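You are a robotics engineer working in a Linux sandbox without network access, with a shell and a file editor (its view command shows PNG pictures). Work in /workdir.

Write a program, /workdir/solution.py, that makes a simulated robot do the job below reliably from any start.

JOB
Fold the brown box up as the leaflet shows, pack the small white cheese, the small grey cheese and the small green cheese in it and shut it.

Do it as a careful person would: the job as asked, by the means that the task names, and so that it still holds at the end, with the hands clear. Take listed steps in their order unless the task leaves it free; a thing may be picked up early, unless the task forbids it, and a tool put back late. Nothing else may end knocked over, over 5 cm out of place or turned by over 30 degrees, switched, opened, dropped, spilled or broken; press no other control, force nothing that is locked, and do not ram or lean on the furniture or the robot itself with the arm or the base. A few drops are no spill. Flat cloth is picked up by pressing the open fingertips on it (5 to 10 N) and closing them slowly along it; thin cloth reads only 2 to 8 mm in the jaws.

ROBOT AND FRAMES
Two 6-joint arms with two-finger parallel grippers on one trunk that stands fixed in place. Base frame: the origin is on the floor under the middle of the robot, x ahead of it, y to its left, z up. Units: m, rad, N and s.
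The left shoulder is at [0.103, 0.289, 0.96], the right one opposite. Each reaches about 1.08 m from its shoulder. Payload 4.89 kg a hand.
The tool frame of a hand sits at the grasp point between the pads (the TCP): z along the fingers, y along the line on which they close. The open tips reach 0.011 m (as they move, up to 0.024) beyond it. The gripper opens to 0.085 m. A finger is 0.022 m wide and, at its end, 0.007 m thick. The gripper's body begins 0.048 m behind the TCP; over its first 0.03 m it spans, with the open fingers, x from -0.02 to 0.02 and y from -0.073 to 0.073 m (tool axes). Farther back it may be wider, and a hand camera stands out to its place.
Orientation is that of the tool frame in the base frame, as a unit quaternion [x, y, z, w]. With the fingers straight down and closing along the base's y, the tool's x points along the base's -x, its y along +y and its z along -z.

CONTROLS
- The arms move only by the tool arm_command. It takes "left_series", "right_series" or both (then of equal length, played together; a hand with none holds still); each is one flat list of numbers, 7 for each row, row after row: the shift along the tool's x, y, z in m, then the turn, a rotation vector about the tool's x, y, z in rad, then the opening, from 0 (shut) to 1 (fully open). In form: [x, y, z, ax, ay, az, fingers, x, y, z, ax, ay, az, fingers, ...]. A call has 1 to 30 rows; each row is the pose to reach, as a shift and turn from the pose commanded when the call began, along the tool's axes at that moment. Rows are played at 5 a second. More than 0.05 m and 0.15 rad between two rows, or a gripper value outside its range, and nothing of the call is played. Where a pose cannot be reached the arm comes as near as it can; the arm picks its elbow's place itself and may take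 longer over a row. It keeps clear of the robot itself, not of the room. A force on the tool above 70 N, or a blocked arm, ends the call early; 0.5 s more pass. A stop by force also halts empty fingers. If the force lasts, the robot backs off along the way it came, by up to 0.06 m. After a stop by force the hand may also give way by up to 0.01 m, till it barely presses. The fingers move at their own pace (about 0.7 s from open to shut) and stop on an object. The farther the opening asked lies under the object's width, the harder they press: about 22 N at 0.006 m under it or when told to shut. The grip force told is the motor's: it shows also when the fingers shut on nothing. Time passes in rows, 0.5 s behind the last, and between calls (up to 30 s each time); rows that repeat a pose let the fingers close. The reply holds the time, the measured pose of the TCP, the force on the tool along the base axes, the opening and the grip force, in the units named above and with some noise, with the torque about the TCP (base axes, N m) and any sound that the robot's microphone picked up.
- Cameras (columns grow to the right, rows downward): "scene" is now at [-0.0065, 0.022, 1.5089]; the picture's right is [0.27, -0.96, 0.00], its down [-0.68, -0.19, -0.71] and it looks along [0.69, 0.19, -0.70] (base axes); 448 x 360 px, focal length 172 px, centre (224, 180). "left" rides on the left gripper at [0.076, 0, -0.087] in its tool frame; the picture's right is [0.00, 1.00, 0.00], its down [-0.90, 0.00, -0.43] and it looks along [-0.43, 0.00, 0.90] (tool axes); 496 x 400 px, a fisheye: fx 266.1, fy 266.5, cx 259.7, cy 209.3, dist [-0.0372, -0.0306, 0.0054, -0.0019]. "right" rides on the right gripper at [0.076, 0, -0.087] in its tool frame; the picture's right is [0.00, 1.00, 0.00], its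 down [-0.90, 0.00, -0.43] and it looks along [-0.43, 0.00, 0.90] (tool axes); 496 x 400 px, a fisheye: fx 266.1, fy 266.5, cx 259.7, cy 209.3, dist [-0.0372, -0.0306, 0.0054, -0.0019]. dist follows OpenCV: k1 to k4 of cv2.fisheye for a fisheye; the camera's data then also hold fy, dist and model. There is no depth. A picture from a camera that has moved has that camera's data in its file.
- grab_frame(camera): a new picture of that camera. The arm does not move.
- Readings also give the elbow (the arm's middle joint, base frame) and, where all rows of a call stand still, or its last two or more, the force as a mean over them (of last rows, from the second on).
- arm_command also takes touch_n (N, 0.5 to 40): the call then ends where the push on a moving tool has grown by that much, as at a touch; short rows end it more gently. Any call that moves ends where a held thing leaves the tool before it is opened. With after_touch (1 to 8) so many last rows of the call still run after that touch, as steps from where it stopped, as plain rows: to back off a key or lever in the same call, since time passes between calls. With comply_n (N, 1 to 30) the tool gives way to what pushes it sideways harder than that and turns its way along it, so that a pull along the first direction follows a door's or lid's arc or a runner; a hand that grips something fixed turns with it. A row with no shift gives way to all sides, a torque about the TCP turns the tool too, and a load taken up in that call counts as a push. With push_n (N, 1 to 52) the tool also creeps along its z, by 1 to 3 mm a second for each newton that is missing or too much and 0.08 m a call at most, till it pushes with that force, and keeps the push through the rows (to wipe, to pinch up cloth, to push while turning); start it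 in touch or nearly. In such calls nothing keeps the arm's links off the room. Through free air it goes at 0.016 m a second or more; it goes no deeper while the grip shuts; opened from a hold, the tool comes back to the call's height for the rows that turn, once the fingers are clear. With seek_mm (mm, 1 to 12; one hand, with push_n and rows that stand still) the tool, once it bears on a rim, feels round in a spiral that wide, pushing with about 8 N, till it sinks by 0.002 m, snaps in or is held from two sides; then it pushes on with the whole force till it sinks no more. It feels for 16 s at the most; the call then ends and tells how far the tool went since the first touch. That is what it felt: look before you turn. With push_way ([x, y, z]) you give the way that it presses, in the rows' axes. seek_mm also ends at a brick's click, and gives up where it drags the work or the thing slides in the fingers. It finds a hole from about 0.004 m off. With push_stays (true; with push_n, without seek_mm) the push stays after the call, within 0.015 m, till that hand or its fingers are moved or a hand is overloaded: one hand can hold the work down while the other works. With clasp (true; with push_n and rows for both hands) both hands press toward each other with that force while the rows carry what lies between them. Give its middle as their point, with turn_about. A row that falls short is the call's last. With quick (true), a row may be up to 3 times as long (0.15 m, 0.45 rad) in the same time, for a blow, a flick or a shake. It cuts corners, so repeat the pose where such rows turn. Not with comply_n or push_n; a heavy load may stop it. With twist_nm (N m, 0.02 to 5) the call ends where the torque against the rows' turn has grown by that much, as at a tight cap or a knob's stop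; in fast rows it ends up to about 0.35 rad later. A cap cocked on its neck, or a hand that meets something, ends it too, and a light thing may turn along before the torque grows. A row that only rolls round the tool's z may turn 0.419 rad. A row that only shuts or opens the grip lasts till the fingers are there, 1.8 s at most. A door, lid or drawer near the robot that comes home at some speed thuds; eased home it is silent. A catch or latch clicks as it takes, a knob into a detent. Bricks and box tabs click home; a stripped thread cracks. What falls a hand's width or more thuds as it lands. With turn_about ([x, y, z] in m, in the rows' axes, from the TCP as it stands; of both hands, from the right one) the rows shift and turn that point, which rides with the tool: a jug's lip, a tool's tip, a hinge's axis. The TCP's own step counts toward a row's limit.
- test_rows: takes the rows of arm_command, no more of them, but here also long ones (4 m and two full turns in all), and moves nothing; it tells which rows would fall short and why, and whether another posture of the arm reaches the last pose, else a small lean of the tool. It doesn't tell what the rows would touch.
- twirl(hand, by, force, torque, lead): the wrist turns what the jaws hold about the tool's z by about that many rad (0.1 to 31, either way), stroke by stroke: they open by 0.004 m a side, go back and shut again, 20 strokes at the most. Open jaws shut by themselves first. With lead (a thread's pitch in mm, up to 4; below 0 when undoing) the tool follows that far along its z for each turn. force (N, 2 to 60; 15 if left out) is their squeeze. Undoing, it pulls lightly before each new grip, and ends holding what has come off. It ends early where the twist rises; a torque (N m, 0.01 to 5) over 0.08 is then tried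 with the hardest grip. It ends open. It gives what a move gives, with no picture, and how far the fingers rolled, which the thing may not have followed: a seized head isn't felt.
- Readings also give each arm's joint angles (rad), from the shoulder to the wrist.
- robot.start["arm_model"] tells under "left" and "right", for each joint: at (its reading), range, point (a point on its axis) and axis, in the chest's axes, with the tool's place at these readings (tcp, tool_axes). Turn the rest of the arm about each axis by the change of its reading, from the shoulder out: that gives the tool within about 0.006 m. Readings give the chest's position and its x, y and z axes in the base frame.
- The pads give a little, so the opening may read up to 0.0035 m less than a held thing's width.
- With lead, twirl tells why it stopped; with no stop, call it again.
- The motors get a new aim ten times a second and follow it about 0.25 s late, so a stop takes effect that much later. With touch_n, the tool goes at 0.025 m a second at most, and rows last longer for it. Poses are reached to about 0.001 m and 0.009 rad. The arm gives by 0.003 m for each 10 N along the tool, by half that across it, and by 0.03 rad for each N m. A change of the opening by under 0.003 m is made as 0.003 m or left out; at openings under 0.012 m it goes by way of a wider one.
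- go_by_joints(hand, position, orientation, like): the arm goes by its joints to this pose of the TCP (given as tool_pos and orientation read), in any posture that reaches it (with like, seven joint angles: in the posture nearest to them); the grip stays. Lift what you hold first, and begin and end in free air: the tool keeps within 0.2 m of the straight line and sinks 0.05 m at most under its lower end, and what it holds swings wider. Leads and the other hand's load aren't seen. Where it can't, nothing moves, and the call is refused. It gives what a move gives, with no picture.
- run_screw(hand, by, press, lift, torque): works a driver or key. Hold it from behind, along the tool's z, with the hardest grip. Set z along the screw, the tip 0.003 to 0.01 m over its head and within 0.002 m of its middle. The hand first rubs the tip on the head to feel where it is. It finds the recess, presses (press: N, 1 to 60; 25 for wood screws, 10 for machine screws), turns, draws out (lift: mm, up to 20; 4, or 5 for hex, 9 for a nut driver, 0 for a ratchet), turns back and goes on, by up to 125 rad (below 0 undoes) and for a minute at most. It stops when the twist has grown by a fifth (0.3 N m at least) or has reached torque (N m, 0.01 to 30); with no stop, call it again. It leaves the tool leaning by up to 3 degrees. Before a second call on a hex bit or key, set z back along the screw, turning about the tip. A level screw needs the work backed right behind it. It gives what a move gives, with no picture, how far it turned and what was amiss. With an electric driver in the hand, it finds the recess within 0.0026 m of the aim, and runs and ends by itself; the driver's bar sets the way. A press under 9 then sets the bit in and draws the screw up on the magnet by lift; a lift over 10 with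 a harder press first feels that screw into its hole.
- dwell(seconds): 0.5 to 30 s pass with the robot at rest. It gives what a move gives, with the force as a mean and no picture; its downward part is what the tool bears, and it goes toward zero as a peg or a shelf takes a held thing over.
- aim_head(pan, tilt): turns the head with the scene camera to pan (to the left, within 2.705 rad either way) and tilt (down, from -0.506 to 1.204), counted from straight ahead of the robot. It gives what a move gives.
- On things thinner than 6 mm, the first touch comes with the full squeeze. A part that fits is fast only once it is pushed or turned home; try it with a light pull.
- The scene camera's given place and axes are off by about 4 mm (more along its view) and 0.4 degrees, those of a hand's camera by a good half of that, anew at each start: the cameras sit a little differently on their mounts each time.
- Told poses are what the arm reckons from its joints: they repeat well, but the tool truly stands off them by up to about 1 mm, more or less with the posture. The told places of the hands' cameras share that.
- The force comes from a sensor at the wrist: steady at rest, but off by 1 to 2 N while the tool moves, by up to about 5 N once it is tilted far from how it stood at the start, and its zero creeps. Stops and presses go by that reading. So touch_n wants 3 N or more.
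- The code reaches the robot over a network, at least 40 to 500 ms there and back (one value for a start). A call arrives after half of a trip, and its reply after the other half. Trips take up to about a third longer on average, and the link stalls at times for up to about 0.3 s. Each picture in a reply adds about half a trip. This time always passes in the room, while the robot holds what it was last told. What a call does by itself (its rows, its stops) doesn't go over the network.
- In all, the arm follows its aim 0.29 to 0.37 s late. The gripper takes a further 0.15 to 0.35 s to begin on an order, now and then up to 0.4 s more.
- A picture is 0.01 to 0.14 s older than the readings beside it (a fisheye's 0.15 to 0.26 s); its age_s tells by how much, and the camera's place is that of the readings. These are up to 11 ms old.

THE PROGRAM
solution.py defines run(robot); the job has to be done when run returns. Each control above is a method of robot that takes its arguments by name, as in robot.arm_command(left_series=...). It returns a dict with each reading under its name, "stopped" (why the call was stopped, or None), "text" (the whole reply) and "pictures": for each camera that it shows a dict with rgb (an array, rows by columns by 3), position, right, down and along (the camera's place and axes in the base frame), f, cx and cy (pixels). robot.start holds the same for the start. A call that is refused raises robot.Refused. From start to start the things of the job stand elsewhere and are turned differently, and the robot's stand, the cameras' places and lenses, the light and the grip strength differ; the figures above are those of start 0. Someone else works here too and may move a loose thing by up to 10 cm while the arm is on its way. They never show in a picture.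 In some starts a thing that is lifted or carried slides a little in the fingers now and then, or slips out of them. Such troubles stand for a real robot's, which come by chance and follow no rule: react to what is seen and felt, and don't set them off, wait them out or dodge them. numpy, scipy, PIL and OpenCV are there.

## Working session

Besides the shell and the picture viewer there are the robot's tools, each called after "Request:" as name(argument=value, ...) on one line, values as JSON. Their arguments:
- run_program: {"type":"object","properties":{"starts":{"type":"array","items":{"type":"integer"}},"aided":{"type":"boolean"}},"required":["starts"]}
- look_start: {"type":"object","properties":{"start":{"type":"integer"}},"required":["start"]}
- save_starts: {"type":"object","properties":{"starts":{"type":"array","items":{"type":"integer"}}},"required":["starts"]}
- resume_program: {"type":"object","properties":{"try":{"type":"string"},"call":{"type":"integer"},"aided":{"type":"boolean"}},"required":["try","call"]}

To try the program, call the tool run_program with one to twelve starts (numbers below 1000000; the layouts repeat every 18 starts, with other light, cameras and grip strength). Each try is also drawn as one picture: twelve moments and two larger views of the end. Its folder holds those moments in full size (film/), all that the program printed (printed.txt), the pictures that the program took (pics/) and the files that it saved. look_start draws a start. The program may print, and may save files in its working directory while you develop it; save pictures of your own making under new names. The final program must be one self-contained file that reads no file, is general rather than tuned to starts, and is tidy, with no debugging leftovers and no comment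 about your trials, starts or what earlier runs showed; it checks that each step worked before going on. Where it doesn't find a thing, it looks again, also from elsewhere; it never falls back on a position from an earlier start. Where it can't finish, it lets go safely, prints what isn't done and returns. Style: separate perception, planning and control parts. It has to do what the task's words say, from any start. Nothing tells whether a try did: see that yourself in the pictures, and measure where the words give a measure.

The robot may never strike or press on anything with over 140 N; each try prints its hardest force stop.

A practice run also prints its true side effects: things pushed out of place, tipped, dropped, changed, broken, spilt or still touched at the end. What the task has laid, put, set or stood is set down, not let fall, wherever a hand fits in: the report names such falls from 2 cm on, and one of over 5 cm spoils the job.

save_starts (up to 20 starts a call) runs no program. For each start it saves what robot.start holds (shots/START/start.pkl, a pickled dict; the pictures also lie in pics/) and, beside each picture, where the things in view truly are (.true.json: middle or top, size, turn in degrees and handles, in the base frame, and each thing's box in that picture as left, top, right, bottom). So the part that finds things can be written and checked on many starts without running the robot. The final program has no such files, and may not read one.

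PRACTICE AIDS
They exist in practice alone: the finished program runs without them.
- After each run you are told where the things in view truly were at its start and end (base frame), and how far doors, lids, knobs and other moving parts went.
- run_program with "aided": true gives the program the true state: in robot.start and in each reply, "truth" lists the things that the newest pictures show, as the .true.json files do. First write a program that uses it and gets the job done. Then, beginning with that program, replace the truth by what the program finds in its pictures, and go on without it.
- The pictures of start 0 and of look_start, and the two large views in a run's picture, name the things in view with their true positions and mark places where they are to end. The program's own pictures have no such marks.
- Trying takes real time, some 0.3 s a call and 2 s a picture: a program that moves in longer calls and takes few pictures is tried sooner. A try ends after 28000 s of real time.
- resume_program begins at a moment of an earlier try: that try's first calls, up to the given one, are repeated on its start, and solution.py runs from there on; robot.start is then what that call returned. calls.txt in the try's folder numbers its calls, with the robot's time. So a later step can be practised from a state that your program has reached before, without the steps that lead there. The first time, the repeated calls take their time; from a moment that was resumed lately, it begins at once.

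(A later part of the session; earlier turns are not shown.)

Request:
run_program(starts=[72,73,74,75,76,77,78,79,80])

```text
start 72: the program ran to its end; ended at 550 s after 282 calls; force stops 0; side effects: none; picture: runs/051_start72/film.png
truly, at the start (base frame, m): brown box middle [0.849, 0.042, 0.741], turned 164.0 degrees; small white cheese middle [0.683, 0.216, 0.749], turned -79.0 degrees; brown box inside top [0.848, 0.04, 0.743], turned 164.0 degrees; small grey cheese middle [0.802, 0.312, 0.749], turned 140.0 degrees; small green cheese middle [0.935, 0.286, 0.749], turned -61.0 degrees; brown box right lid wing middle [0.693, -0.132, 0.741], turned to 0.0 degrees (shut 90.0, open 0.0); brown box right back ear middle [0.713, -0.029, 0.741], turned to 0.0 degrees (shut 90.0, open 0.0); brown box right front ear middle [0.772, 0.176, 0.741], turned to -0.0 degrees (shut 90.0, open 0.0); brown box lid middle [0.791, -0.157, 0.741], turned to 0.0 degrees (shut 90.0, open 0.0); brown box right side middle [0.742, 0.073, 0.741], turned to 0.0 degrees (shut 90.0, open 0.0); brown box lid flap middle [0.764, -0.25, 0.741], turned to 0.0 degrees (shut 90.0, open 0.0); brown box back wall middle [0.819, -0.06, 0.741], turned to -0.0 degrees (shut 90.0, open 0.0); brown box inner wall middle [0.894, 0.197, 0.741], turned to 0.0 degrees (shut 90.0, open 0.0)
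truly, at the end (base frame, m): brown box middle [0.738, -0.095, 0.741], turned -179.0 degrees; brown box inside top [0.738, -0.097, 0.743], turned -179.0 degrees; brown box wall top middle [0.737, -0.016, 0.791], turned to 88.1 degrees (shut 90.0, open 0.0); brown box lid flap middle [0.737, -0.025, 0.77], turned to 86.8 degrees (shut 90.0, open 0.0); brown box front wall middle [0.737, -0.013, 0.766], turned to 89.4 degrees (shut 90.0, open 0.0); brown box inner wall middle [0.737, -0.02, 0.767], turned to 91.1 degrees (shut 90.0, open 0.0); brown box right front ear middle [0.679, -0.018, 0.766], turned to 89.6 degrees (shut 90.0, open 0.0); brown box lid middle [0.738, -0.102, 0.79], turned to 92.8 degrees (shut 90.0, open 0.0); brown box back wall middle [0.74, -0.178, 0.766], turned to 87.4 degrees (shut 90.0, open 0.0); brown box right lid wing middle [0.656, -0.1, 0.771], turned to 87.7 degrees (shut 90.0, open 0.0); brown box right side middle [0.651, -0.097, 0.766], turned to 89.3 degrees (shut 90.0, open 0.0); brown box left side middle [0.825, -0.093, 0.766], turned to 89.3 degrees (shut 90.0, open 0.0)
truly, parts that move: brown box right lid wing turns from 90 (shut) to 0 (open) degrees: 0 at the start, 0 to 153.8 on the way, 87.7 at the end; brown box right back ear turns from 90 (shut) to 0 (open) degrees: 0 at the start, -27.9 to 166.3 on the way, 89.4 at the end; brown box right front ear turns from 90 (shut) to 0 (open) degrees: -0 at the start, -27.9 to 148 on the way, 89.6 at the end; brown box lid turns from 90 (shut) to 0 (open) degrees: 0 at the start, -0.4 to 92.8 on the way, 92.8 at the end; brown box right side turns from 90 (shut) to 0 (open) degrees: 0 at the start, 0 to 146.8 on the way, 89.3 at the end; brown box lid flap turns from 90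 (shut) to 0 (open) degrees: 0 at the start, 0 to 100.5 on the way, 86.8 at the end; brown box back wall turns from 90 (shut) to 0 (open) degrees: -0 at the start, -1.3 to 90.6 on the way, 87.4 at the end; brown box inner wall turns from 90 (shut) to 0 (open) degrees: 0 at the start, 0 to 128.1 on the way, 91.1 at the end
The box is folded, packed and shut.

start 73: the program ran to its end; ended at 570 s after 271 calls; force stops 0; side effects: none; picture: runs/051_start73/film.png
truly, at the start (base frame, m): brown box middle [0.817, -0.061, 0.741], turned -175.0 degrees; small white cheese middle [0.675, 0.325, 0.749], turned 68.0 degrees; brown box inside top [0.818, -0.063, 0.743], turned -175.0 degrees; small grey cheese middle [0.921, 0.363, 0.749], turned 90.0 degrees; small green cheese middle [0.927, 0.251, 0.749], turned 88.0 degrees; brown box right back ear middle [0.716, -0.176, 0.741], turned to 0.0 degrees (shut 90.0, open 0.0); brown box right side middle [0.707, -0.071, 0.741], turned to 0.0 degrees (shut 90.0, open 0.0); brown box right lid wing middle [0.735, -0.279, 0.741], turned to 0.0 degrees (shut 90.0, open 0.0); brown box right front ear middle [0.697, 0.036, 0.741], turned to -0.0 degrees (shut 90.0, open 0.0); brown box back wall middle [0.827, -0.167, 0.741], turned to -0.0 degrees (shut 90.0, open 0.0); brown box lid middle [0.835, -0.268, 0.741], turned to 0.0 degrees (shut 90.0, open 0.0)
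truly, at the end (base frame, m): brown box middle [0.739, -0.095, 0.741], turned -180.0 degrees; brown box inside top [0.739, -0.097, 0.743], turned -180.0 degrees; brown box wall top middle [0.739, -0.017, 0.791], turned to 88.2 degrees (shut 90.0, open 0.0); brown box front wall middle [0.738, -0.013, 0.766], turned to 89.4 degrees (shut 90.0, open 0.0); brown box lid flap middle [0.739, -0.025, 0.768], turned to 86.3 degrees (shut 90.0, open 0.0); brown box inner wall middle [0.739, -0.02, 0.767], turned to 91.0 degrees (shut 90.0, open 0.0); brown box right front ear middle [0.681, -0.017, 0.766], turned to 89.6 degrees (shut 90.0, open 0.0); brown box lid middle [0.739, -0.102, 0.789], turned to 93.3 degrees (shut 90.0, open 0.0); brown box back wall middle [0.74, -0.178, 0.766], turned to 87.4 degrees (shut 90.0, open 0.0); brown box right lid wing middle [0.657, -0.1, 0.771], turned to 88.8 degrees (shut 90.0, open 0.0); brown box right side middle [0.652, -0.096, 0.766], turned to 89.4 degrees (shut 90.0, open 0.0); brown box left side middle [0.826, -0.094, 0.766], turned to 89.4 degrees (shut 90.0, open 0.0)
truly, parts that move: brown box right back ear turns from 90 (shut) to 0 (open) degrees: 0 at the start, -33.7 to 165.7 on the way, 89.4 at the end; brown box right side turns from 90 (shut) to 0 (open) degrees: 0 at the start, 0 to 148.3 on the way, 89.4 at the end; brown box right lid wing turns from 90 (shut) to 0 (open) degrees: 0 at the start, 0 to 154.9 on the way, 88.8 at the end; brown box right front ear turns from 90 (shut) to 0 (open) degrees: -0 at the start, -33.8 to 148.6 on the way, 89.6 at the end; brown box back wall turns from 90 (shut) to 0 (open) degrees: -0 at the start, -1.3 to 90.6 on the way, 87.4 at the end; brown box lid turns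 from 90 (shut) to 0 (open) degrees: 0 at the start, -0.3 to 93.3 on the way, 93.3 at the end; brown box inner wall turns from 90 (shut) to 0 (open) degrees: 0 at the start, 0 to 127.7 on the way, 91 at the end; brown box wall top turns from 90 (shut) to 0 (open) degrees: -0 at the start, -0 to 92 on the way, 88.2 at the end
Setback: the jaws missed the white cheese.
The box is folded, packed and shut.

start 74: the program ran to its end; ended at 601 s after 298 calls; force stops 0; side effects: none; picture: runs/051_start74/film.png
truly, at the start (base frame, m): brown box middle [0.837, -0.155, 0.741], turned -162.0 degrees; small white cheese middle [0.724, 0.049, 0.749], turned 84.0 degrees; brown box inside top [0.837, -0.157, 0.743], turned -162.0 degrees; small grey cheese middle [0.865, 0.132, 0.749], turned -65.0 degrees; small green cheese middle [0.829, 0.232, 0.749], turned -26.0 degrees; brown box right side middle [0.731, -0.19, 0.741], turned to 0.0 degrees (shut 90.0, open 0.0); brown box right back ear middle [0.765, -0.291, 0.741], turned to 0.0 degrees (shut 90.0, open 0.0); brown box right front ear middle [0.698, -0.088, 0.741], turned to -0.0 degrees (shut 90.0, open 0.0); brown box right lid wing middle [0.808, -0.387, 0.741], turned to 0.0 degrees (shut 90.0, open 0.0); brown box back wall middle [0.87, -0.256, 0.741], turned to -0.0 degrees (shut 90.0, open 0.0); brown box front wall middle [0.803, -0.054, 0.741], turned to -0.0 degrees (shut 90.0, open 0.0); brown box lid middle [0.902, -0.352, 0.741], turned to 0.0 degrees (shut 90.0, open 0.0); brown box wall top middle [0.795, -0.028, 0.741], turned to -0.0 degrees (shut 90.0, open 0.0); brown box inner wall middle [0.786, -0.002, 0.741], turned to 0.0 degrees (shut 90.0, open 0.0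)
truly, at the end (base frame, m): brown box middle [0.738, -0.105, 0.741], turned -180.0 degrees; brown box inside top [0.738, -0.107, 0.743], turned -180.0 degrees; brown box wall top middle [0.738, -0.026, 0.791], turned to 87.3 degrees (shut 90.0, open 0.0); brown box front wall middle [0.738, -0.023, 0.766], turned to 89.4 degrees (shut 90.0, open 0.0); brown box lid flap middle [0.738, -0.034, 0.769], turned to 85.7 degrees (shut 90.0, open 0.0); brown box inner wall middle [0.738, -0.03, 0.767], turned to 92.5 degrees (shut 90.0, open 0.0); brown box right front ear middle [0.68, -0.027, 0.766], turned to 89.6 degrees (shut 90.0, open 0.0); brown box lid middle [0.738, -0.112, 0.79], turned to 93.3 degrees (shut 90.0, open 0.0); brown box back wall middle [0.739, -0.188, 0.766], turned to 87.4 degrees (shut 90.0, open 0.0); brown box right lid wing middle [0.656, -0.109, 0.771], turned to 89.8 degrees (shut 90.0, open 0.0); brown box right side middle [0.651, -0.105, 0.766], turned to 89.4 degrees (shut 90.0, open 0.0); brown box left side middle [0.825, -0.105, 0.766], turned to 89.3 degrees (shut 90.0, open 0.0); box leaflet middle [1.122, -0.176, 0.873], turned -85.0 degrees
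truly, parts that move: brown box right side turns from 90 (shut) to 0 (open) degrees: 0 at the start, 0 to 150 on the way, 89.4 at the end; brown box right back ear turns from 90 (shut) to 0 (open) degrees: 0 at the start, -40.9 to 160.9 on the way, 89.4 at the end; brown box right front ear turns from 90 (shut) to 0 (open) degrees: -0 at the start, -40.9 to 150.3 on the way, 89.6 at the end; brown box right lid wing turns from 90 (shut) to 0 (open) degrees: 0 at the start, 0 to 157 on the way, 89.8 at the end; brown box back wall turns from 90 (shut) to 0 (open) degrees: -0 at the start, -1.3 to 90.6 on the way, 87.4 at the end; brown box front wall turns from 90 (shut) to 0 (open) degrees: -0 at the start, -0.2 to 90.5 on the way, 89.4 at the end; brown box lid turns from 90 (shut) to 0 (open) degrees: 0 at the start, -0.4 to 93.3 on the way, 93.3 at the end; brown box wall top turns from 90 (shut) to 0 (open) degrees: -0 at the start, -0 to 92.5 on the way, 87.3 at the end
Setback: the cheese slipped out of the jaws.
The box is folded, packed and shut.

start 75: the program ran to its end; ended at 529 s after 281 calls; force stops 0; side effects: none; picture: runs/051_start75/film.png
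truly, at the start (base frame, m): brown box middle [0.73, 0.013, 0.741], turned -164.0 degrees; small white cheese middle [0.652, 0.215, 0.749], turned 48.0 degrees; brown box inside top [0.73, 0.011, 0.743], turned -164.0 degrees; small grey cheese middle [0.952, 0.074, 0.749], turned 24.0 degrees; small green cheese middle [0.915, 0.205, 0.749], turned -173.0 degrees; brown box right back ear middle [0.653, -0.12, 0.741], turned to 0.0 degrees (shut 90.0, open 0.0); brown box inner wall middle [0.685, 0.168, 0.741], turned to 0.0 degrees (shut 90.0, open 0.0); brown box right lid wing middle [0.692, -0.217, 0.741], turned to 0.0 degrees (shut 90.0, open 0.0); brown box right side middle [0.623, -0.018, 0.741], turned to 0.0 degrees (shut 90.0, open 0.0); brown box wall top middle [0.692, 0.142, 0.741], turned to -0.0 degrees (shut 90.0, open 0.0); brown box right front ear middle [0.593, 0.085, 0.741], turned to -0.0 degrees (shut 90.0, open 0.0); brown box front wall middle [0.7, 0.115, 0.741], turned to -0.0 degrees (shut 90.0, open 0.0); brown box back wall middle [0.76, -0.089, 0.741], turned to -0.0 degrees (shut 90.0, open 0.0); brown box lid middle [0.788, -0.186, 0.741], turned to 0.0 degrees (shut 90.0, open 0.0); brown box left front ear middle [0.806, 0.147, 0.741], turned to -0.0 degrees (shut 90.0, open 0.0); brown box lid flap middle [0.815, -0.279, 0.741], turned to 0.0 degrees (shut 90.0, open 0.0)
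truly, at the end (base frame, m): brown box middle [0.736, -0.095, 0.741], turned 180.0 degrees; brown box wall top middle [0.736, -0.016, 0.791], turned to 88.4 degrees (shut 90.0, open 0.0); brown box lid flap middle [0.736, -0.024, 0.773], turned to 87.8 degrees (shut 90.0, open 0.0); brown box front wall middle [0.736, -0.013, 0.766], turned to 89.4 degrees (shut 90.0, open 0.0); brown box inner wall middle [0.736, -0.02, 0.767], turned to 90.8 degrees (shut 90.0, open 0.0); brown box right front ear middle [0.679, -0.016, 0.766], turned to 89.6 degrees (shut 90.0, open 0.0); brown box lid middle [0.736, -0.102, 0.792], turned to 91.7 degrees (shut 90.0, open 0.0); brown box back wall middle [0.736, -0.177, 0.766], turned to 87.3 degrees (shut 90.0, open 0.0); brown box right lid wing middle [0.654, -0.098, 0.773], turned to 87.7 degrees (shut 90.0, open 0.0); brown box right side middle [0.65, -0.095, 0.766], turned to 89.3 degrees (shut 90.0, open 0.0); brown box left side middle [0.823, -0.095, 0.766], turned to 89.2 degrees (shut 90.0, open 0.0)
truly, parts that move: brown box right back ear turns from 90 (shut) to 0 (open) degrees: 0 at the start, -28 to 162 on the way, 89.4 at the end; brown box inner wall turns from 90 (shut) to 0 (open) degrees: 0 at the start, 0 to 128.9 on the way, 90.8 at the end; brown box right lid wing turns from 90 (shut) to 0 (open) degrees: 0 at the start, 0 to 149.7 on the way, 87.7 at the end; brown box right side turns from 90 (shut) to 0 (open) degrees: 0 at the start, 0 to 146.9 on the way, 89.3 at the end; brown box wall top turns from 90 (shut) to 0 (open) degrees: -0 at the start, -0 to 92 on the way, 88.4 at the end; brown box right front ear turns from 90 (shut) to 0 (open) degrees: -0 at the start, -28 to 149 on the way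, 89.6 at the end; brown box front wall turns from 90 (shut) to 0 (open) degrees: -0 at the start, -0.2 to 90.6 on the way, 89.4 at the end; brown box back wall turns from 90 (shut) to 0 (open) degrees: -0 at the start, -1.3 to 90.6 on the way, 87.3 at the end
The box is folded, packed and shut.

start 76: the program ran to its end; ended at 513 s after 270 calls; force stops 0; side effects: none; picture: runs/051_start76/film.png
truly, at the start (base frame, m): brown box middle [0.752, -0.058, 0.741], turned -158.0 degrees; small white cheese middle [0.761, 0.202, 0.749], turned -169.0 degrees; brown box inside top [0.753, -0.06, 0.743], turned -158.0 degrees; small grey cheese middle [0.884, 0.177, 0.749], turned 57.0 degrees; small green cheese middle [0.76, 0.314, 0.749], turned -148.0 degrees; brown box right back ear middle [0.69, -0.199, 0.741], turned to 0.0 degrees (shut 90.0, open 0.0); brown box right lid wing middle [0.739, -0.291, 0.741], turned to 0.0 degrees (shut 90.0, open 0.0); brown box right side middle [0.649, -0.101, 0.741], turned to 0.0 degrees (shut 90.0, open 0.0); brown box back wall middle [0.793, -0.157, 0.741], turned to -0.0 degrees (shut 90.0, open 0.0); brown box lid middle [0.831, -0.25, 0.741], turned to 0.0 degrees (shut 90.0, open 0.0); brown box right front ear middle [0.608, -0.001, 0.741], turned to -0.0 degrees (shut 90.0, open 0.0); brown box lid flap middle [0.868, -0.339, 0.741], turned to 0.0 degrees (shut 90.0, open 0.0); brown box left back ear middle [0.895, -0.114, 0.741], turned to 0.0 degrees (shut 90.0, open 0.0); brown box left lid wing middle [0.925, -0.214, 0.741], turned to 0.0 degrees (shut 90.0, open 0.0); brown box inner wall middle [0.69, 0.091, 0.741], turned to 0.0 degrees (shut 90.0, open 0.0); brown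 box front wall middle [0.711, 0.04, 0.741], turned to -0.0 degrees (shut 90.0, open 0.0)
truly, at the end (base frame, m): brown box middle [0.741, -0.092, 0.741], turned 180.0 degrees; brown box wall top middle [0.742, -0.013, 0.791], turned to 87.9 degrees (shut 90.0, open 0.0); brown box lid flap middle [0.742, -0.022, 0.772], turned to 87.3 degrees (shut 90.0, open 0.0); brown box front wall middle [0.742, -0.01, 0.766], turned to 89.4 degrees (shut 90.0, open 0.0); brown box inner wall middle [0.742, -0.017, 0.767], turned to 91.3 degrees (shut 90.0, open 0.0); brown box right front ear middle [0.684, -0.013, 0.766], turned to 89.6 degrees (shut 90.0, open 0.0); brown box lid middle [0.741, -0.099, 0.791], turned to 92.2 degrees (shut 90.0, open 0.0); brown box back wall middle [0.741, -0.175, 0.766], turned to 87.4 degrees (shut 90.0, open 0.0); brown box right lid wing middle [0.658, -0.095, 0.772], turned to 87.8 degrees (shut 90.0, open 0.0); brown box right side middle [0.654, -0.091, 0.766], turned to 89.3 degrees (shut 90.0, open 0.0); brown box left lid wing middle [0.824, -0.096, 0.772], turned to 87.7 degrees (shut 90.0, open 0.0); brown box left side middle [0.828, -0.092, 0.766], turned to 89.3 degrees (shut 90.0, open 0.0); box leaflet middle [1.088, -0.043, 0.873], turned -84.0 degrees
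truly, parts that move: brown box right back ear turns from 90 (shut) to 0 (open) degrees: 0 at the start, -27.9 to 162.8 on the way, 89.4 at the end; brown box right lid wing turns from 90 (shut) to 0 (open) degrees: 0 at the start, 0 to 150.7 on the way, 87.8 at the end; brown box right side turns from 90 (shut) to 0 (open) degrees: 0 at the start, 0 to 146.8 on the way, 89.3 at the end; brown box back wall turns from 90 (shut) to 0 (open) degrees: -0 at the start, -1.3 to 90.6 on the way, 87.4 at the end; brown box lid turns from 90 (shut) to 0 (open) degrees: 0 at the start, -0.3 to 92.2 on the way, 92.2 at the end; brown box right front ear turns from 90 (shut) to 0 (open) degrees: -0 at the start, -27.9 to 149 on the way, 89.6 at the end; brown box lid flap turns from 90 (shut) to 0 (open) degrees: 0 at the start, 0 to 99.2 on the way, 87.3 at the end; brown box left back ear turns from 90 (shut) to 0 (open) degrees: 0 at the start, -24.7 to 162.8 on the way, 89.4 at the end
The box is folded, packed and shut.

start 77: the program ran to its end; ended at 572 s after 296 calls; force stops 0; side effects: none; picture: runs/051_start77/film.png
truly, at the start (base frame, m): brown box middle [0.78, -0.139, 0.741], turned -172.0 degrees; small white cheese middle [1.054, 0.163, 0.749], turned 167.0 degrees; brown box inside top [0.781, -0.14, 0.743], turned -172.0 degrees; small grey cheese middle [0.736, 0.109, 0.749], turned -17.0 degrees; small green cheese middle [0.943, 0.004, 0.749], turned 6.0 degrees; brown box right back ear middle [0.686, -0.259, 0.741], turned to 0.0 degrees (shut 90.0, open 0.0); brown box right lid wing middle [0.711, -0.362, 0.741], turned to 0.0 degrees (shut 90.0, open 0.0); brown box right side middle [0.67, -0.155, 0.741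], turned to 0.0 degrees (shut 90.0, open 0.0); brown box back wall middle [0.796, -0.244, 0.741], turned to -0.0 degrees (shut 90.0, open 0.0); brown box lid middle [0.81, -0.344, 0.741], turned to 0.0 degrees (shut 90.0, open 0.0); brown box right front ear middle [0.655, -0.049, 0.741], turned to -0.0 degrees (shut 90.0, open 0.0); brown box lid flap middle [0.824, -0.439, 0.741], turned to 0.0 degrees (shut 90.0, open 0.0); brown box inner wall middle [0.757, 0.021, 0.741], turned to 0.0 degrees (shut 90.0, open 0.0); brown box wall top middle [0.761, -0.006, 0.741], turned to -0.0 degrees (shut 90.0, open 0.0); brown box front wall middle [0.765, -0.034, 0.741], turned to -0.0 degrees (shut 90.0, open 0.0); brown box left lid wing middle [0.911, -0.332, 0.741], turned to 0.0 degrees (shut 90.0, open 0.0)
truly, at the end (base frame, m): brown box middle [0.741, -0.099, 0.741], turned 180.0 degrees; brown box wall top middle [0.741, -0.021, 0.791], turned to 87.8 degrees (shut 90.0, open 0.0); brown box front wall middle [0.741, -0.017, 0.766], turned to 89.4 degrees (shut 90.0, open 0.0); brown box lid flap middle [0.741, -0.029, 0.769], turned to 86.3 degrees (shut 90.0, open 0.0); brown box inner wall middle [0.741, -0.024, 0.767], turned to 91.5 degrees (shut 90.0, open 0.0); brown box right front ear middle [0.683, -0.02, 0.766], turned to 89.6 degrees (shut 90.0, open 0.0); brown box lid middle [0.741, -0.106, 0.79], turned to 93.2 degrees (shut 90.0, open 0.0); brown box back wall middle [0.74, -0.182, 0.766], turned to 87.4 degrees (shut 90.0, open 0.0); brown box right lid wing middle [0.658, -0.103, 0.771], turned to 87.9 degrees (shut 90.0, open 0.0); brown box right side middle [0.654, -0.099, 0.766], turned to 89.3 degrees (shut 90.0, open 0.0); brown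 box left side middle [0.827, -0.099, 0.766], turned to 89.3 degrees (shut 90.0, open 0.0); box leaflet middle [1.095, -0.356, 0.873], turned -98.0 degrees
truly, parts that move: brown box right back ear turns from 90 (shut) to 0 (open) degrees: 0 at the start, -33.2 to 163.1 on the way, 89.4 at the end; brown box right lid wing turns from 90 (shut) to 0 (open) degrees: 0 at the start, 0 to 152.9 on the way, 87.9 at the end; brown box right side turns from 90 (shut) to 0 (open) degrees: 0 at the start, 0 to 148.1 on the way, 89.3 at the end; brown box back wall turns from 90 (shut) to 0 (open) degrees: -0 at the start, -1.3 to 90.6 on the way, 87.4 at the end; brown box lid turns from 90 (shut) to 0 (open) degrees: 0 at the start, -0.3 to 93.2 on the way, 93.2 at the end; brown box right front ear turns from 90 (shut) to 0 (open) degrees: -0 at the start, -33.2 to 148.4 on the way, 89.6 at the end; brown box lid flap turns from 90 (shut) to 0 (open) degrees: 0 at the start, 0 to 97.7 on the way, 86.3 at the end; brown box inner wall turns from 90 (shut) to 0 (open) degrees: 0 at the start, 0 to 127.8 on the way, 91.5 at the end
The box is folded, packed and shut.

start 78: the program ran to its end; ended at 548 s after 275 calls; force stops 0; side effects: none; picture: runs/051_start78/film.png
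truly, at the start (base frame, m): brown box middle [0.756, -0.168, 0.741], turned -177.0 degrees; small white cheese middle [0.747, 0.215, 0.749], turned -67.0 degrees; brown box inside top [0.757, -0.169, 0.743], turned -177.0 degrees; small grey cheese middle [0.832, 0.158, 0.749], turned 162.0 degrees; small green cheese middle [1.048, 0.081, 0.749], turned 65.0 degrees; brown box right back ear middle [0.651, -0.279, 0.741], turned to 0.0 degrees (shut 90.0, open 0.0); brown box right lid wing middle [0.667, -0.383, 0.741], turned to 0.0 degrees (shut 90.0, open 0.0); brown box back wall middle [0.762, -0.274, 0.741], turned to -0.0 degrees (shut 90.0, open 0.0); brown box lid middle [0.767, -0.375, 0.741], turned to 0.0 degrees (shut 90.0, open 0.0); brown box right side middle [0.645, -0.174, 0.741], turned to 0.0 degrees (shut 90.0, open 0.0); brown box lid flap middle [0.773, -0.471, 0.741], turned to 0.0 degrees (shut 90.0, open 0.0); brown box left lid wing middle [0.868, -0.372, 0.741], turned to 0.0 degrees (shut 90.0, open 0.0); brown box left back ear middle [0.873, -0.267, 0.741], turned to 0.0 degrees (shut 90.0, open 0.0); brown box right front ear middle [0.64, -0.066, 0.741], turned to -0.0 degrees (shut 90.0, open 0.0); brown box left side middle [0.867, -0.162, 0.741], turned to 0.0 degrees (shut 90.0, open 0.0); brown box front wall middle [0.751, -0.062, 0.741], turned to -0.0 degrees (shut 90.0, open 0.0)
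truly, at the end (base frame, m): brown box middle [0.736, -0.096, 0.741], turned 178.0 degrees; brown box inside top [0.736, -0.098, 0.743], turned 178.0 degrees; brown box wall top middle [0.739, -0.018, 0.791], turned to 87.7 degrees (shut 90.0, open 0.0); brown box front wall middle [0.739, -0.014, 0.766], turned to 89.4 degrees (shut 90.0, open 0.0); brown box lid flap middle [0.739, -0.026, 0.769], turned to 86.3 degrees (shut 90.0, open 0.0); brown box inner wall middle [0.739, -0.021, 0.767], turned to 91.5 degrees (shut 90.0, open 0.0); brown box right front ear middle [0.681, -0.016, 0.766], turned to 89.6 degrees (shut 90.0, open 0.0); brown box lid middle [0.736, -0.103, 0.79], turned to 93.3 degrees (shut 90.0, open 0.0); brown box back wall middle [0.733, -0.179, 0.766], turned to 87.4 degrees (shut 90.0, open 0.0); brown box right lid wing middle [0.653, -0.097, 0.771], turned to 87.8 degrees (shut 90.0, open 0.0); brown box right side middle [0.649, -0.093, 0.766], turned to 89.3 degrees (shut 90.0, open 0.0); brown box left side middle [0.823, -0.099, 0.766], turned to 89.3 degrees (shut 90.0, open 0.0); box leaflet middle [1.033, -0.207, 0.873], turned -93.0 degrees
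truly, parts that move: brown box right back ear turns from 90 (shut) to 0 (open) degrees: 0 at the start, -28.8 to 164.7 on the way, 89.4 at the end; brown box right lid wing turns from 90 (shut) to 0 (open) degrees: 0 at the start, 0 to 150.2 on the way, 87.8 at the end; brown box back wall turns from 90 (shut) to 0 (open) degrees: -0 at the start, -1.3 to 90.6 on the way, 87.4 at the end; brown box lid turns from 90 (shut) to 0 (open) degrees: 0 at the start, -0.4 to 93.3 on the way, 93.3 at the end; brown box right side turns from 90 (shut) to 0 (open) degrees: 0 at the start, 0 to 147.1 on the way, 89.3 at the end; brown box lid flap turns from 90 (shut) to 0 (open) degrees: 0 at the start, 0 to 98.5 on the way, 86.3 at the end; brown box left lid wing turns from 90 (shut) to 0 (open) degrees: 0 at the start, 0 to 151.7 on the way, 87.8 at the end; brown box left back ear turns from 90 (shut) to 0 (open) degrees: 0 at the start, -25.3 to 160.7 on the way, 89.4 at the end
The box is folded, packed and shut.

start 79: the program ran to its end; ended at 621 s after 270 calls; force stops 0; side effects: none; picture: runs/051_start79/film.png
truly, at the start (base frame, m): brown box middle [0.837, -0.118, 0.741], turned 162.0 degrees; small white cheese middle [0.701, 0.189, 0.749], turned 138.0 degrees; brown box inside top [0.836, -0.12, 0.743], turned 162.0 degrees; small grey cheese middle [0.86, 0.137, 0.749], turned 77.0 degrees; small green cheese middle [0.828, 0.267, 0.749], turned -87.0 degrees; brown box right lid wing middle [0.676, -0.287, 0.741], turned to 0.0 degrees (shut 90.0, open 0.0); brown box right back ear middle [0.699, -0.185, 0.741], turned to 0.0 degrees (shut 90.0, open 0.0); brown box lid middle [0.773, -0.315, 0.741], turned to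 0.0 degrees (shut 90.0, open 0.0); brown box right side middle [0.731, -0.084, 0.741], turned to 0.0 degrees (shut 90.0, open 0.0); brown box back wall middle [0.804, -0.219, 0.741], turned to -0.0 degrees (shut 90.0, open 0.0); brown box lid flap middle [0.744, -0.407, 0.741], turned to 0.0 degrees (shut 90.0, open 0.0); brown box right front ear middle [0.764, 0.018, 0.741], turned to -0.0 degrees (shut 90.0, open 0.0); brown box left lid wing middle [0.868, -0.349, 0.741], turned to 0.0 degrees (shut 90.0, open 0.0); brown box left back ear middle [0.91, -0.253, 0.741], turned to 0.0 degrees (shut 90.0, open 0.0)
truly, at the end (base frame, m): brown box middle [0.74, -0.1, 0.741], turned -179.0 degrees; brown box wall top middle [0.739, -0.021, 0.791], turned to 88.7 degrees (shut 90.0, open 0.0); brown box lid flap middle [0.739, -0.029, 0.77], turned to 86.9 degrees (shut 90.0, open 0.0); brown box front wall middle [0.739, -0.018, 0.766], turned to 89.4 degrees (shut 90.0, open 0.0); brown box inner wall middle [0.739, -0.025, 0.767], turned to 90.5 degrees (shut 90.0, open 0.0); brown box right front ear middle [0.681, -0.022, 0.766], turned to 89.6 degrees (shut 90.0, open 0.0); brown box lid middle [0.74, -0.107, 0.79], turned to 92.7 degrees (shut 90.0, open 0.0); brown box back wall middle [0.742, -0.182, 0.766], turned to 87.4 degrees (shut 90.0, open 0.0); brown box right back ear middle [0.682, -0.179, 0.766], turned to 89.4 degrees (shut 90.0, open 0.0); brown box right lid wing middle [0.658, -0.105, 0.771], turned to 89.3 degrees (shut 90.0, open 0.0); brown box right side middle [0.653, -0.101, 0.766], turned to 89.4 degrees (shut 90.0, open 0.0); brown box left side middle [0.827, -0.098, 0.766], turned to 89.4 degrees (shut 90.0, open 0.0); box leaflet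 middle [1.143, -0.267, 0.873], turned -83.0 degrees
truly, parts that move: brown box right lid wing turns from 90 (shut) to 0 (open) degrees: 0 at the start, 0 to 154.5 on the way, 89.3 at the end; brown box right back ear turns from 90 (shut) to 0 (open) degrees: 0 at the start, -27.9 to 166.3 on the way, 89.4 at the end; brown box lid turns from 90 (shut) to 0 (open) degrees: 0 at the start, -0.5 to 92.7 on the way, 92.7 at the end; brown box right side turns from 90 (shut) to 0 (open) degrees: 0 at the start, 0 to 146.6 on the way, 89.4 at the end; brown box back wall turns from 90 (shut) to 0 (open) degrees: -0 at the start, -1.5 to 90.6 on the way, 87.4 at the end; brown box lid flap turns from 90 (shut) to 0 (open) degrees: 0 at the start, 0 to 100.6 on the way, 86.9 at the end; brown box right front ear turns from 90 (shut) to 0 (open) degrees: -0 at the start, -27.9 to 148.5 on the way, 89.6 at the end; brown box left lid wing turns from 90 (shut) to 0 (open) degrees: 0 at the start, 0 to 150.3 on the way, 87.8 at the end
The box is folded, packed and shut.

start 80: the program ran to its end; ended at 547 s after 295 calls; force stops 0; side effects: none; picture: runs/051_start80/film.png
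truly, at the start (base frame, m): brown box middle [0.849, -0.238, 0.741], turned 13.0 degrees; small white cheese middle [0.877, 0.202, 0.749], turned -86.0 degrees; brown box inside top [0.849, -0.236, 0.743], turned 13.0 degrees; small grey cheese middle [0.998, 0.025, 0.749], turned 175.0 degrees; small green cheese middle [0.991, 0.115, 0.749], turned -33.0 degrees; brown box left side middle [0.741, -0.263, 0.741], turned to 0.0 degrees (shut 90.0, open 0.0); brown box left front ear middle [0.766, -0.368, 0.741], turned to -0.0 degrees (shut 90.0, open 0.0); brown box left back ear middle [0.717, -0.161, 0.741], turned to 0.0 degrees (shut 90.0, open 0.0); brown box front wall middle [0.874, -0.341, 0.741], turned to -0.0 degrees (shut 90.0, open 0.0); brown box wall top middle [0.88, -0.368, 0.741], turned to -0.0 degrees (shut 90.0, open 0.0); brown box back wall middle [0.825, -0.134, 0.741], turned to -0.0 degrees (shut 90.0, open 0.0); brown box inner wall middle [0.886, -0.395, 0.741], turned to 0.0 degrees (shut 90.0, open 0.0); brown box left lid wing middle [0.702, -0.056, 0.741], turned to 0.0 degrees (shut 90.0, open 0.0); brown box right side middle [0.957, -0.212, 0.741], turned to 0.0 degrees (shut 90.0, open 0.0); brown box lid middle [0.801, -0.036, 0.741], turned to 0.0 degrees (shut 90.0, open 0.0); brown box right front ear middle [0.982, -0.317, 0.741], turned to -0.0 degrees (shut 90.0, open 0.0)
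truly, at the end (base frame, m): brown box middle [0.737, 0.046, 0.741], turned 1.0 degrees; brown box wall top middle [0.738, -0.033, 0.791], turned to 88.5 degrees (shut 90.0, open 0.0); brown box lid flap middle [0.738, -0.025, 0.771], turned to 87.2 degrees (shut 90.0, open 0.0); brown box front wall middle [0.738, -0.036, 0.766], turned to 89.4 degrees (shut 90.0, open 0.0); brown box inner wall middle [0.738, -0.029, 0.767], turned to 90.7 degrees (shut 90.0, open 0.0); brown box left front ear middle [0.68, -0.033, 0.766], turned to 89.6 degrees (shut 90.0, open 0.0); brown box lid middle [0.737, 0.053, 0.791], turned to 92.3 degrees (shut 90.0, open 0.0); brown box back wall middle [0.736, 0.128, 0.766], turned to 87.4 degrees (shut 90.0, open 0.0); brown box left back ear middle [0.677, 0.124, 0.766], turned to 89.4 degrees (shut 90.0, open 0.0); brown box left lid wing middle [0.655, 0.049, 0.772], turned to 90.3 degrees (shut 90.0, open 0.0); brown box left side middle [0.65, 0.045, 0.766], turned to 89.4 degrees (shut 90.0, open 0.0); brown box right side middle [0.824, 0.046, 0.766], turned to 89.3 degrees (shut 90.0, open 0.0)
truly, parts that move: brown box left side turns from 90 (shut) to 0 (open) degrees: 0 at the start, 0 to 151.5 on the way, 89.4 at the end; brown box left front ear turns from 90 (shut) to 0 (open) degrees: -0 at the start, -46.5 to 148.5 on the way, 89.6 at the end; brown box left back ear turns from 90 (shut) to 0 (open) degrees: 0 at the start, -46.5 to 162 on the way, 89.4 at the end; brown box front wall turns from 90 (shut) to 0 (open) degrees: -0 at the start, -0.2 to 90.5 on the way, 89.4 at the end; brown box wall top turns from 90 (shut) to 0 (open) degrees: -0 at the start, -0 to 92.6 on the way, 88.5 at the end; brown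 box back wall turns from 90 (shut) to 0 (open) degrees: -0 at the start, -1.5 to 90.6 on the way, 87.4 at the end; brown box inner wall turns from 90 (shut) to 0 (open) degrees: 0 at the start, 0 to 130.1 on the way, 90.7 at the end; brown box left lid wing turns from 90 (shut) to 0 (open) degrees: 0 at the start, 0 to 157.8 on the way, 90.3 at the end
The box is folded, packed and shut.
```

```bash
cd /workdir
cat > tools/endmont.py <<'EOF'
import sys,glob,cv2,numpy as np
runs=sorted(glob.glob(f'/workdir/runs/{sys.argv[1]}_start*')); tiles=[]
for r in runs:
    ps=sorted(p for p in glob.glob(r+'/pics/*.png'))
    a,b=[cv2.resize(cv2.imread(p),None,fx=0.55,fy=0.55,interpolation=cv2.INTER_AREA) for p in (ps[-3],ps[-2])]
    t=np.hstack([a,b]); cv2.putText(t,r.split('_')[-1],(5,18),0,0.6,(0,0,255),2); tiles.append(t)
while len(tiles)%3: tiles.append(np.zeros_like(tiles[0]))
cv2.imwrite(f'/workdir/view/end_{sys.argv[1]}.png',np.vstack([np.hstack(tiles[i:i+3]) for i in range(0,len(tiles),3)]))
EOF
python3 tools/endmont.py 051
```

```text
(no output)
```

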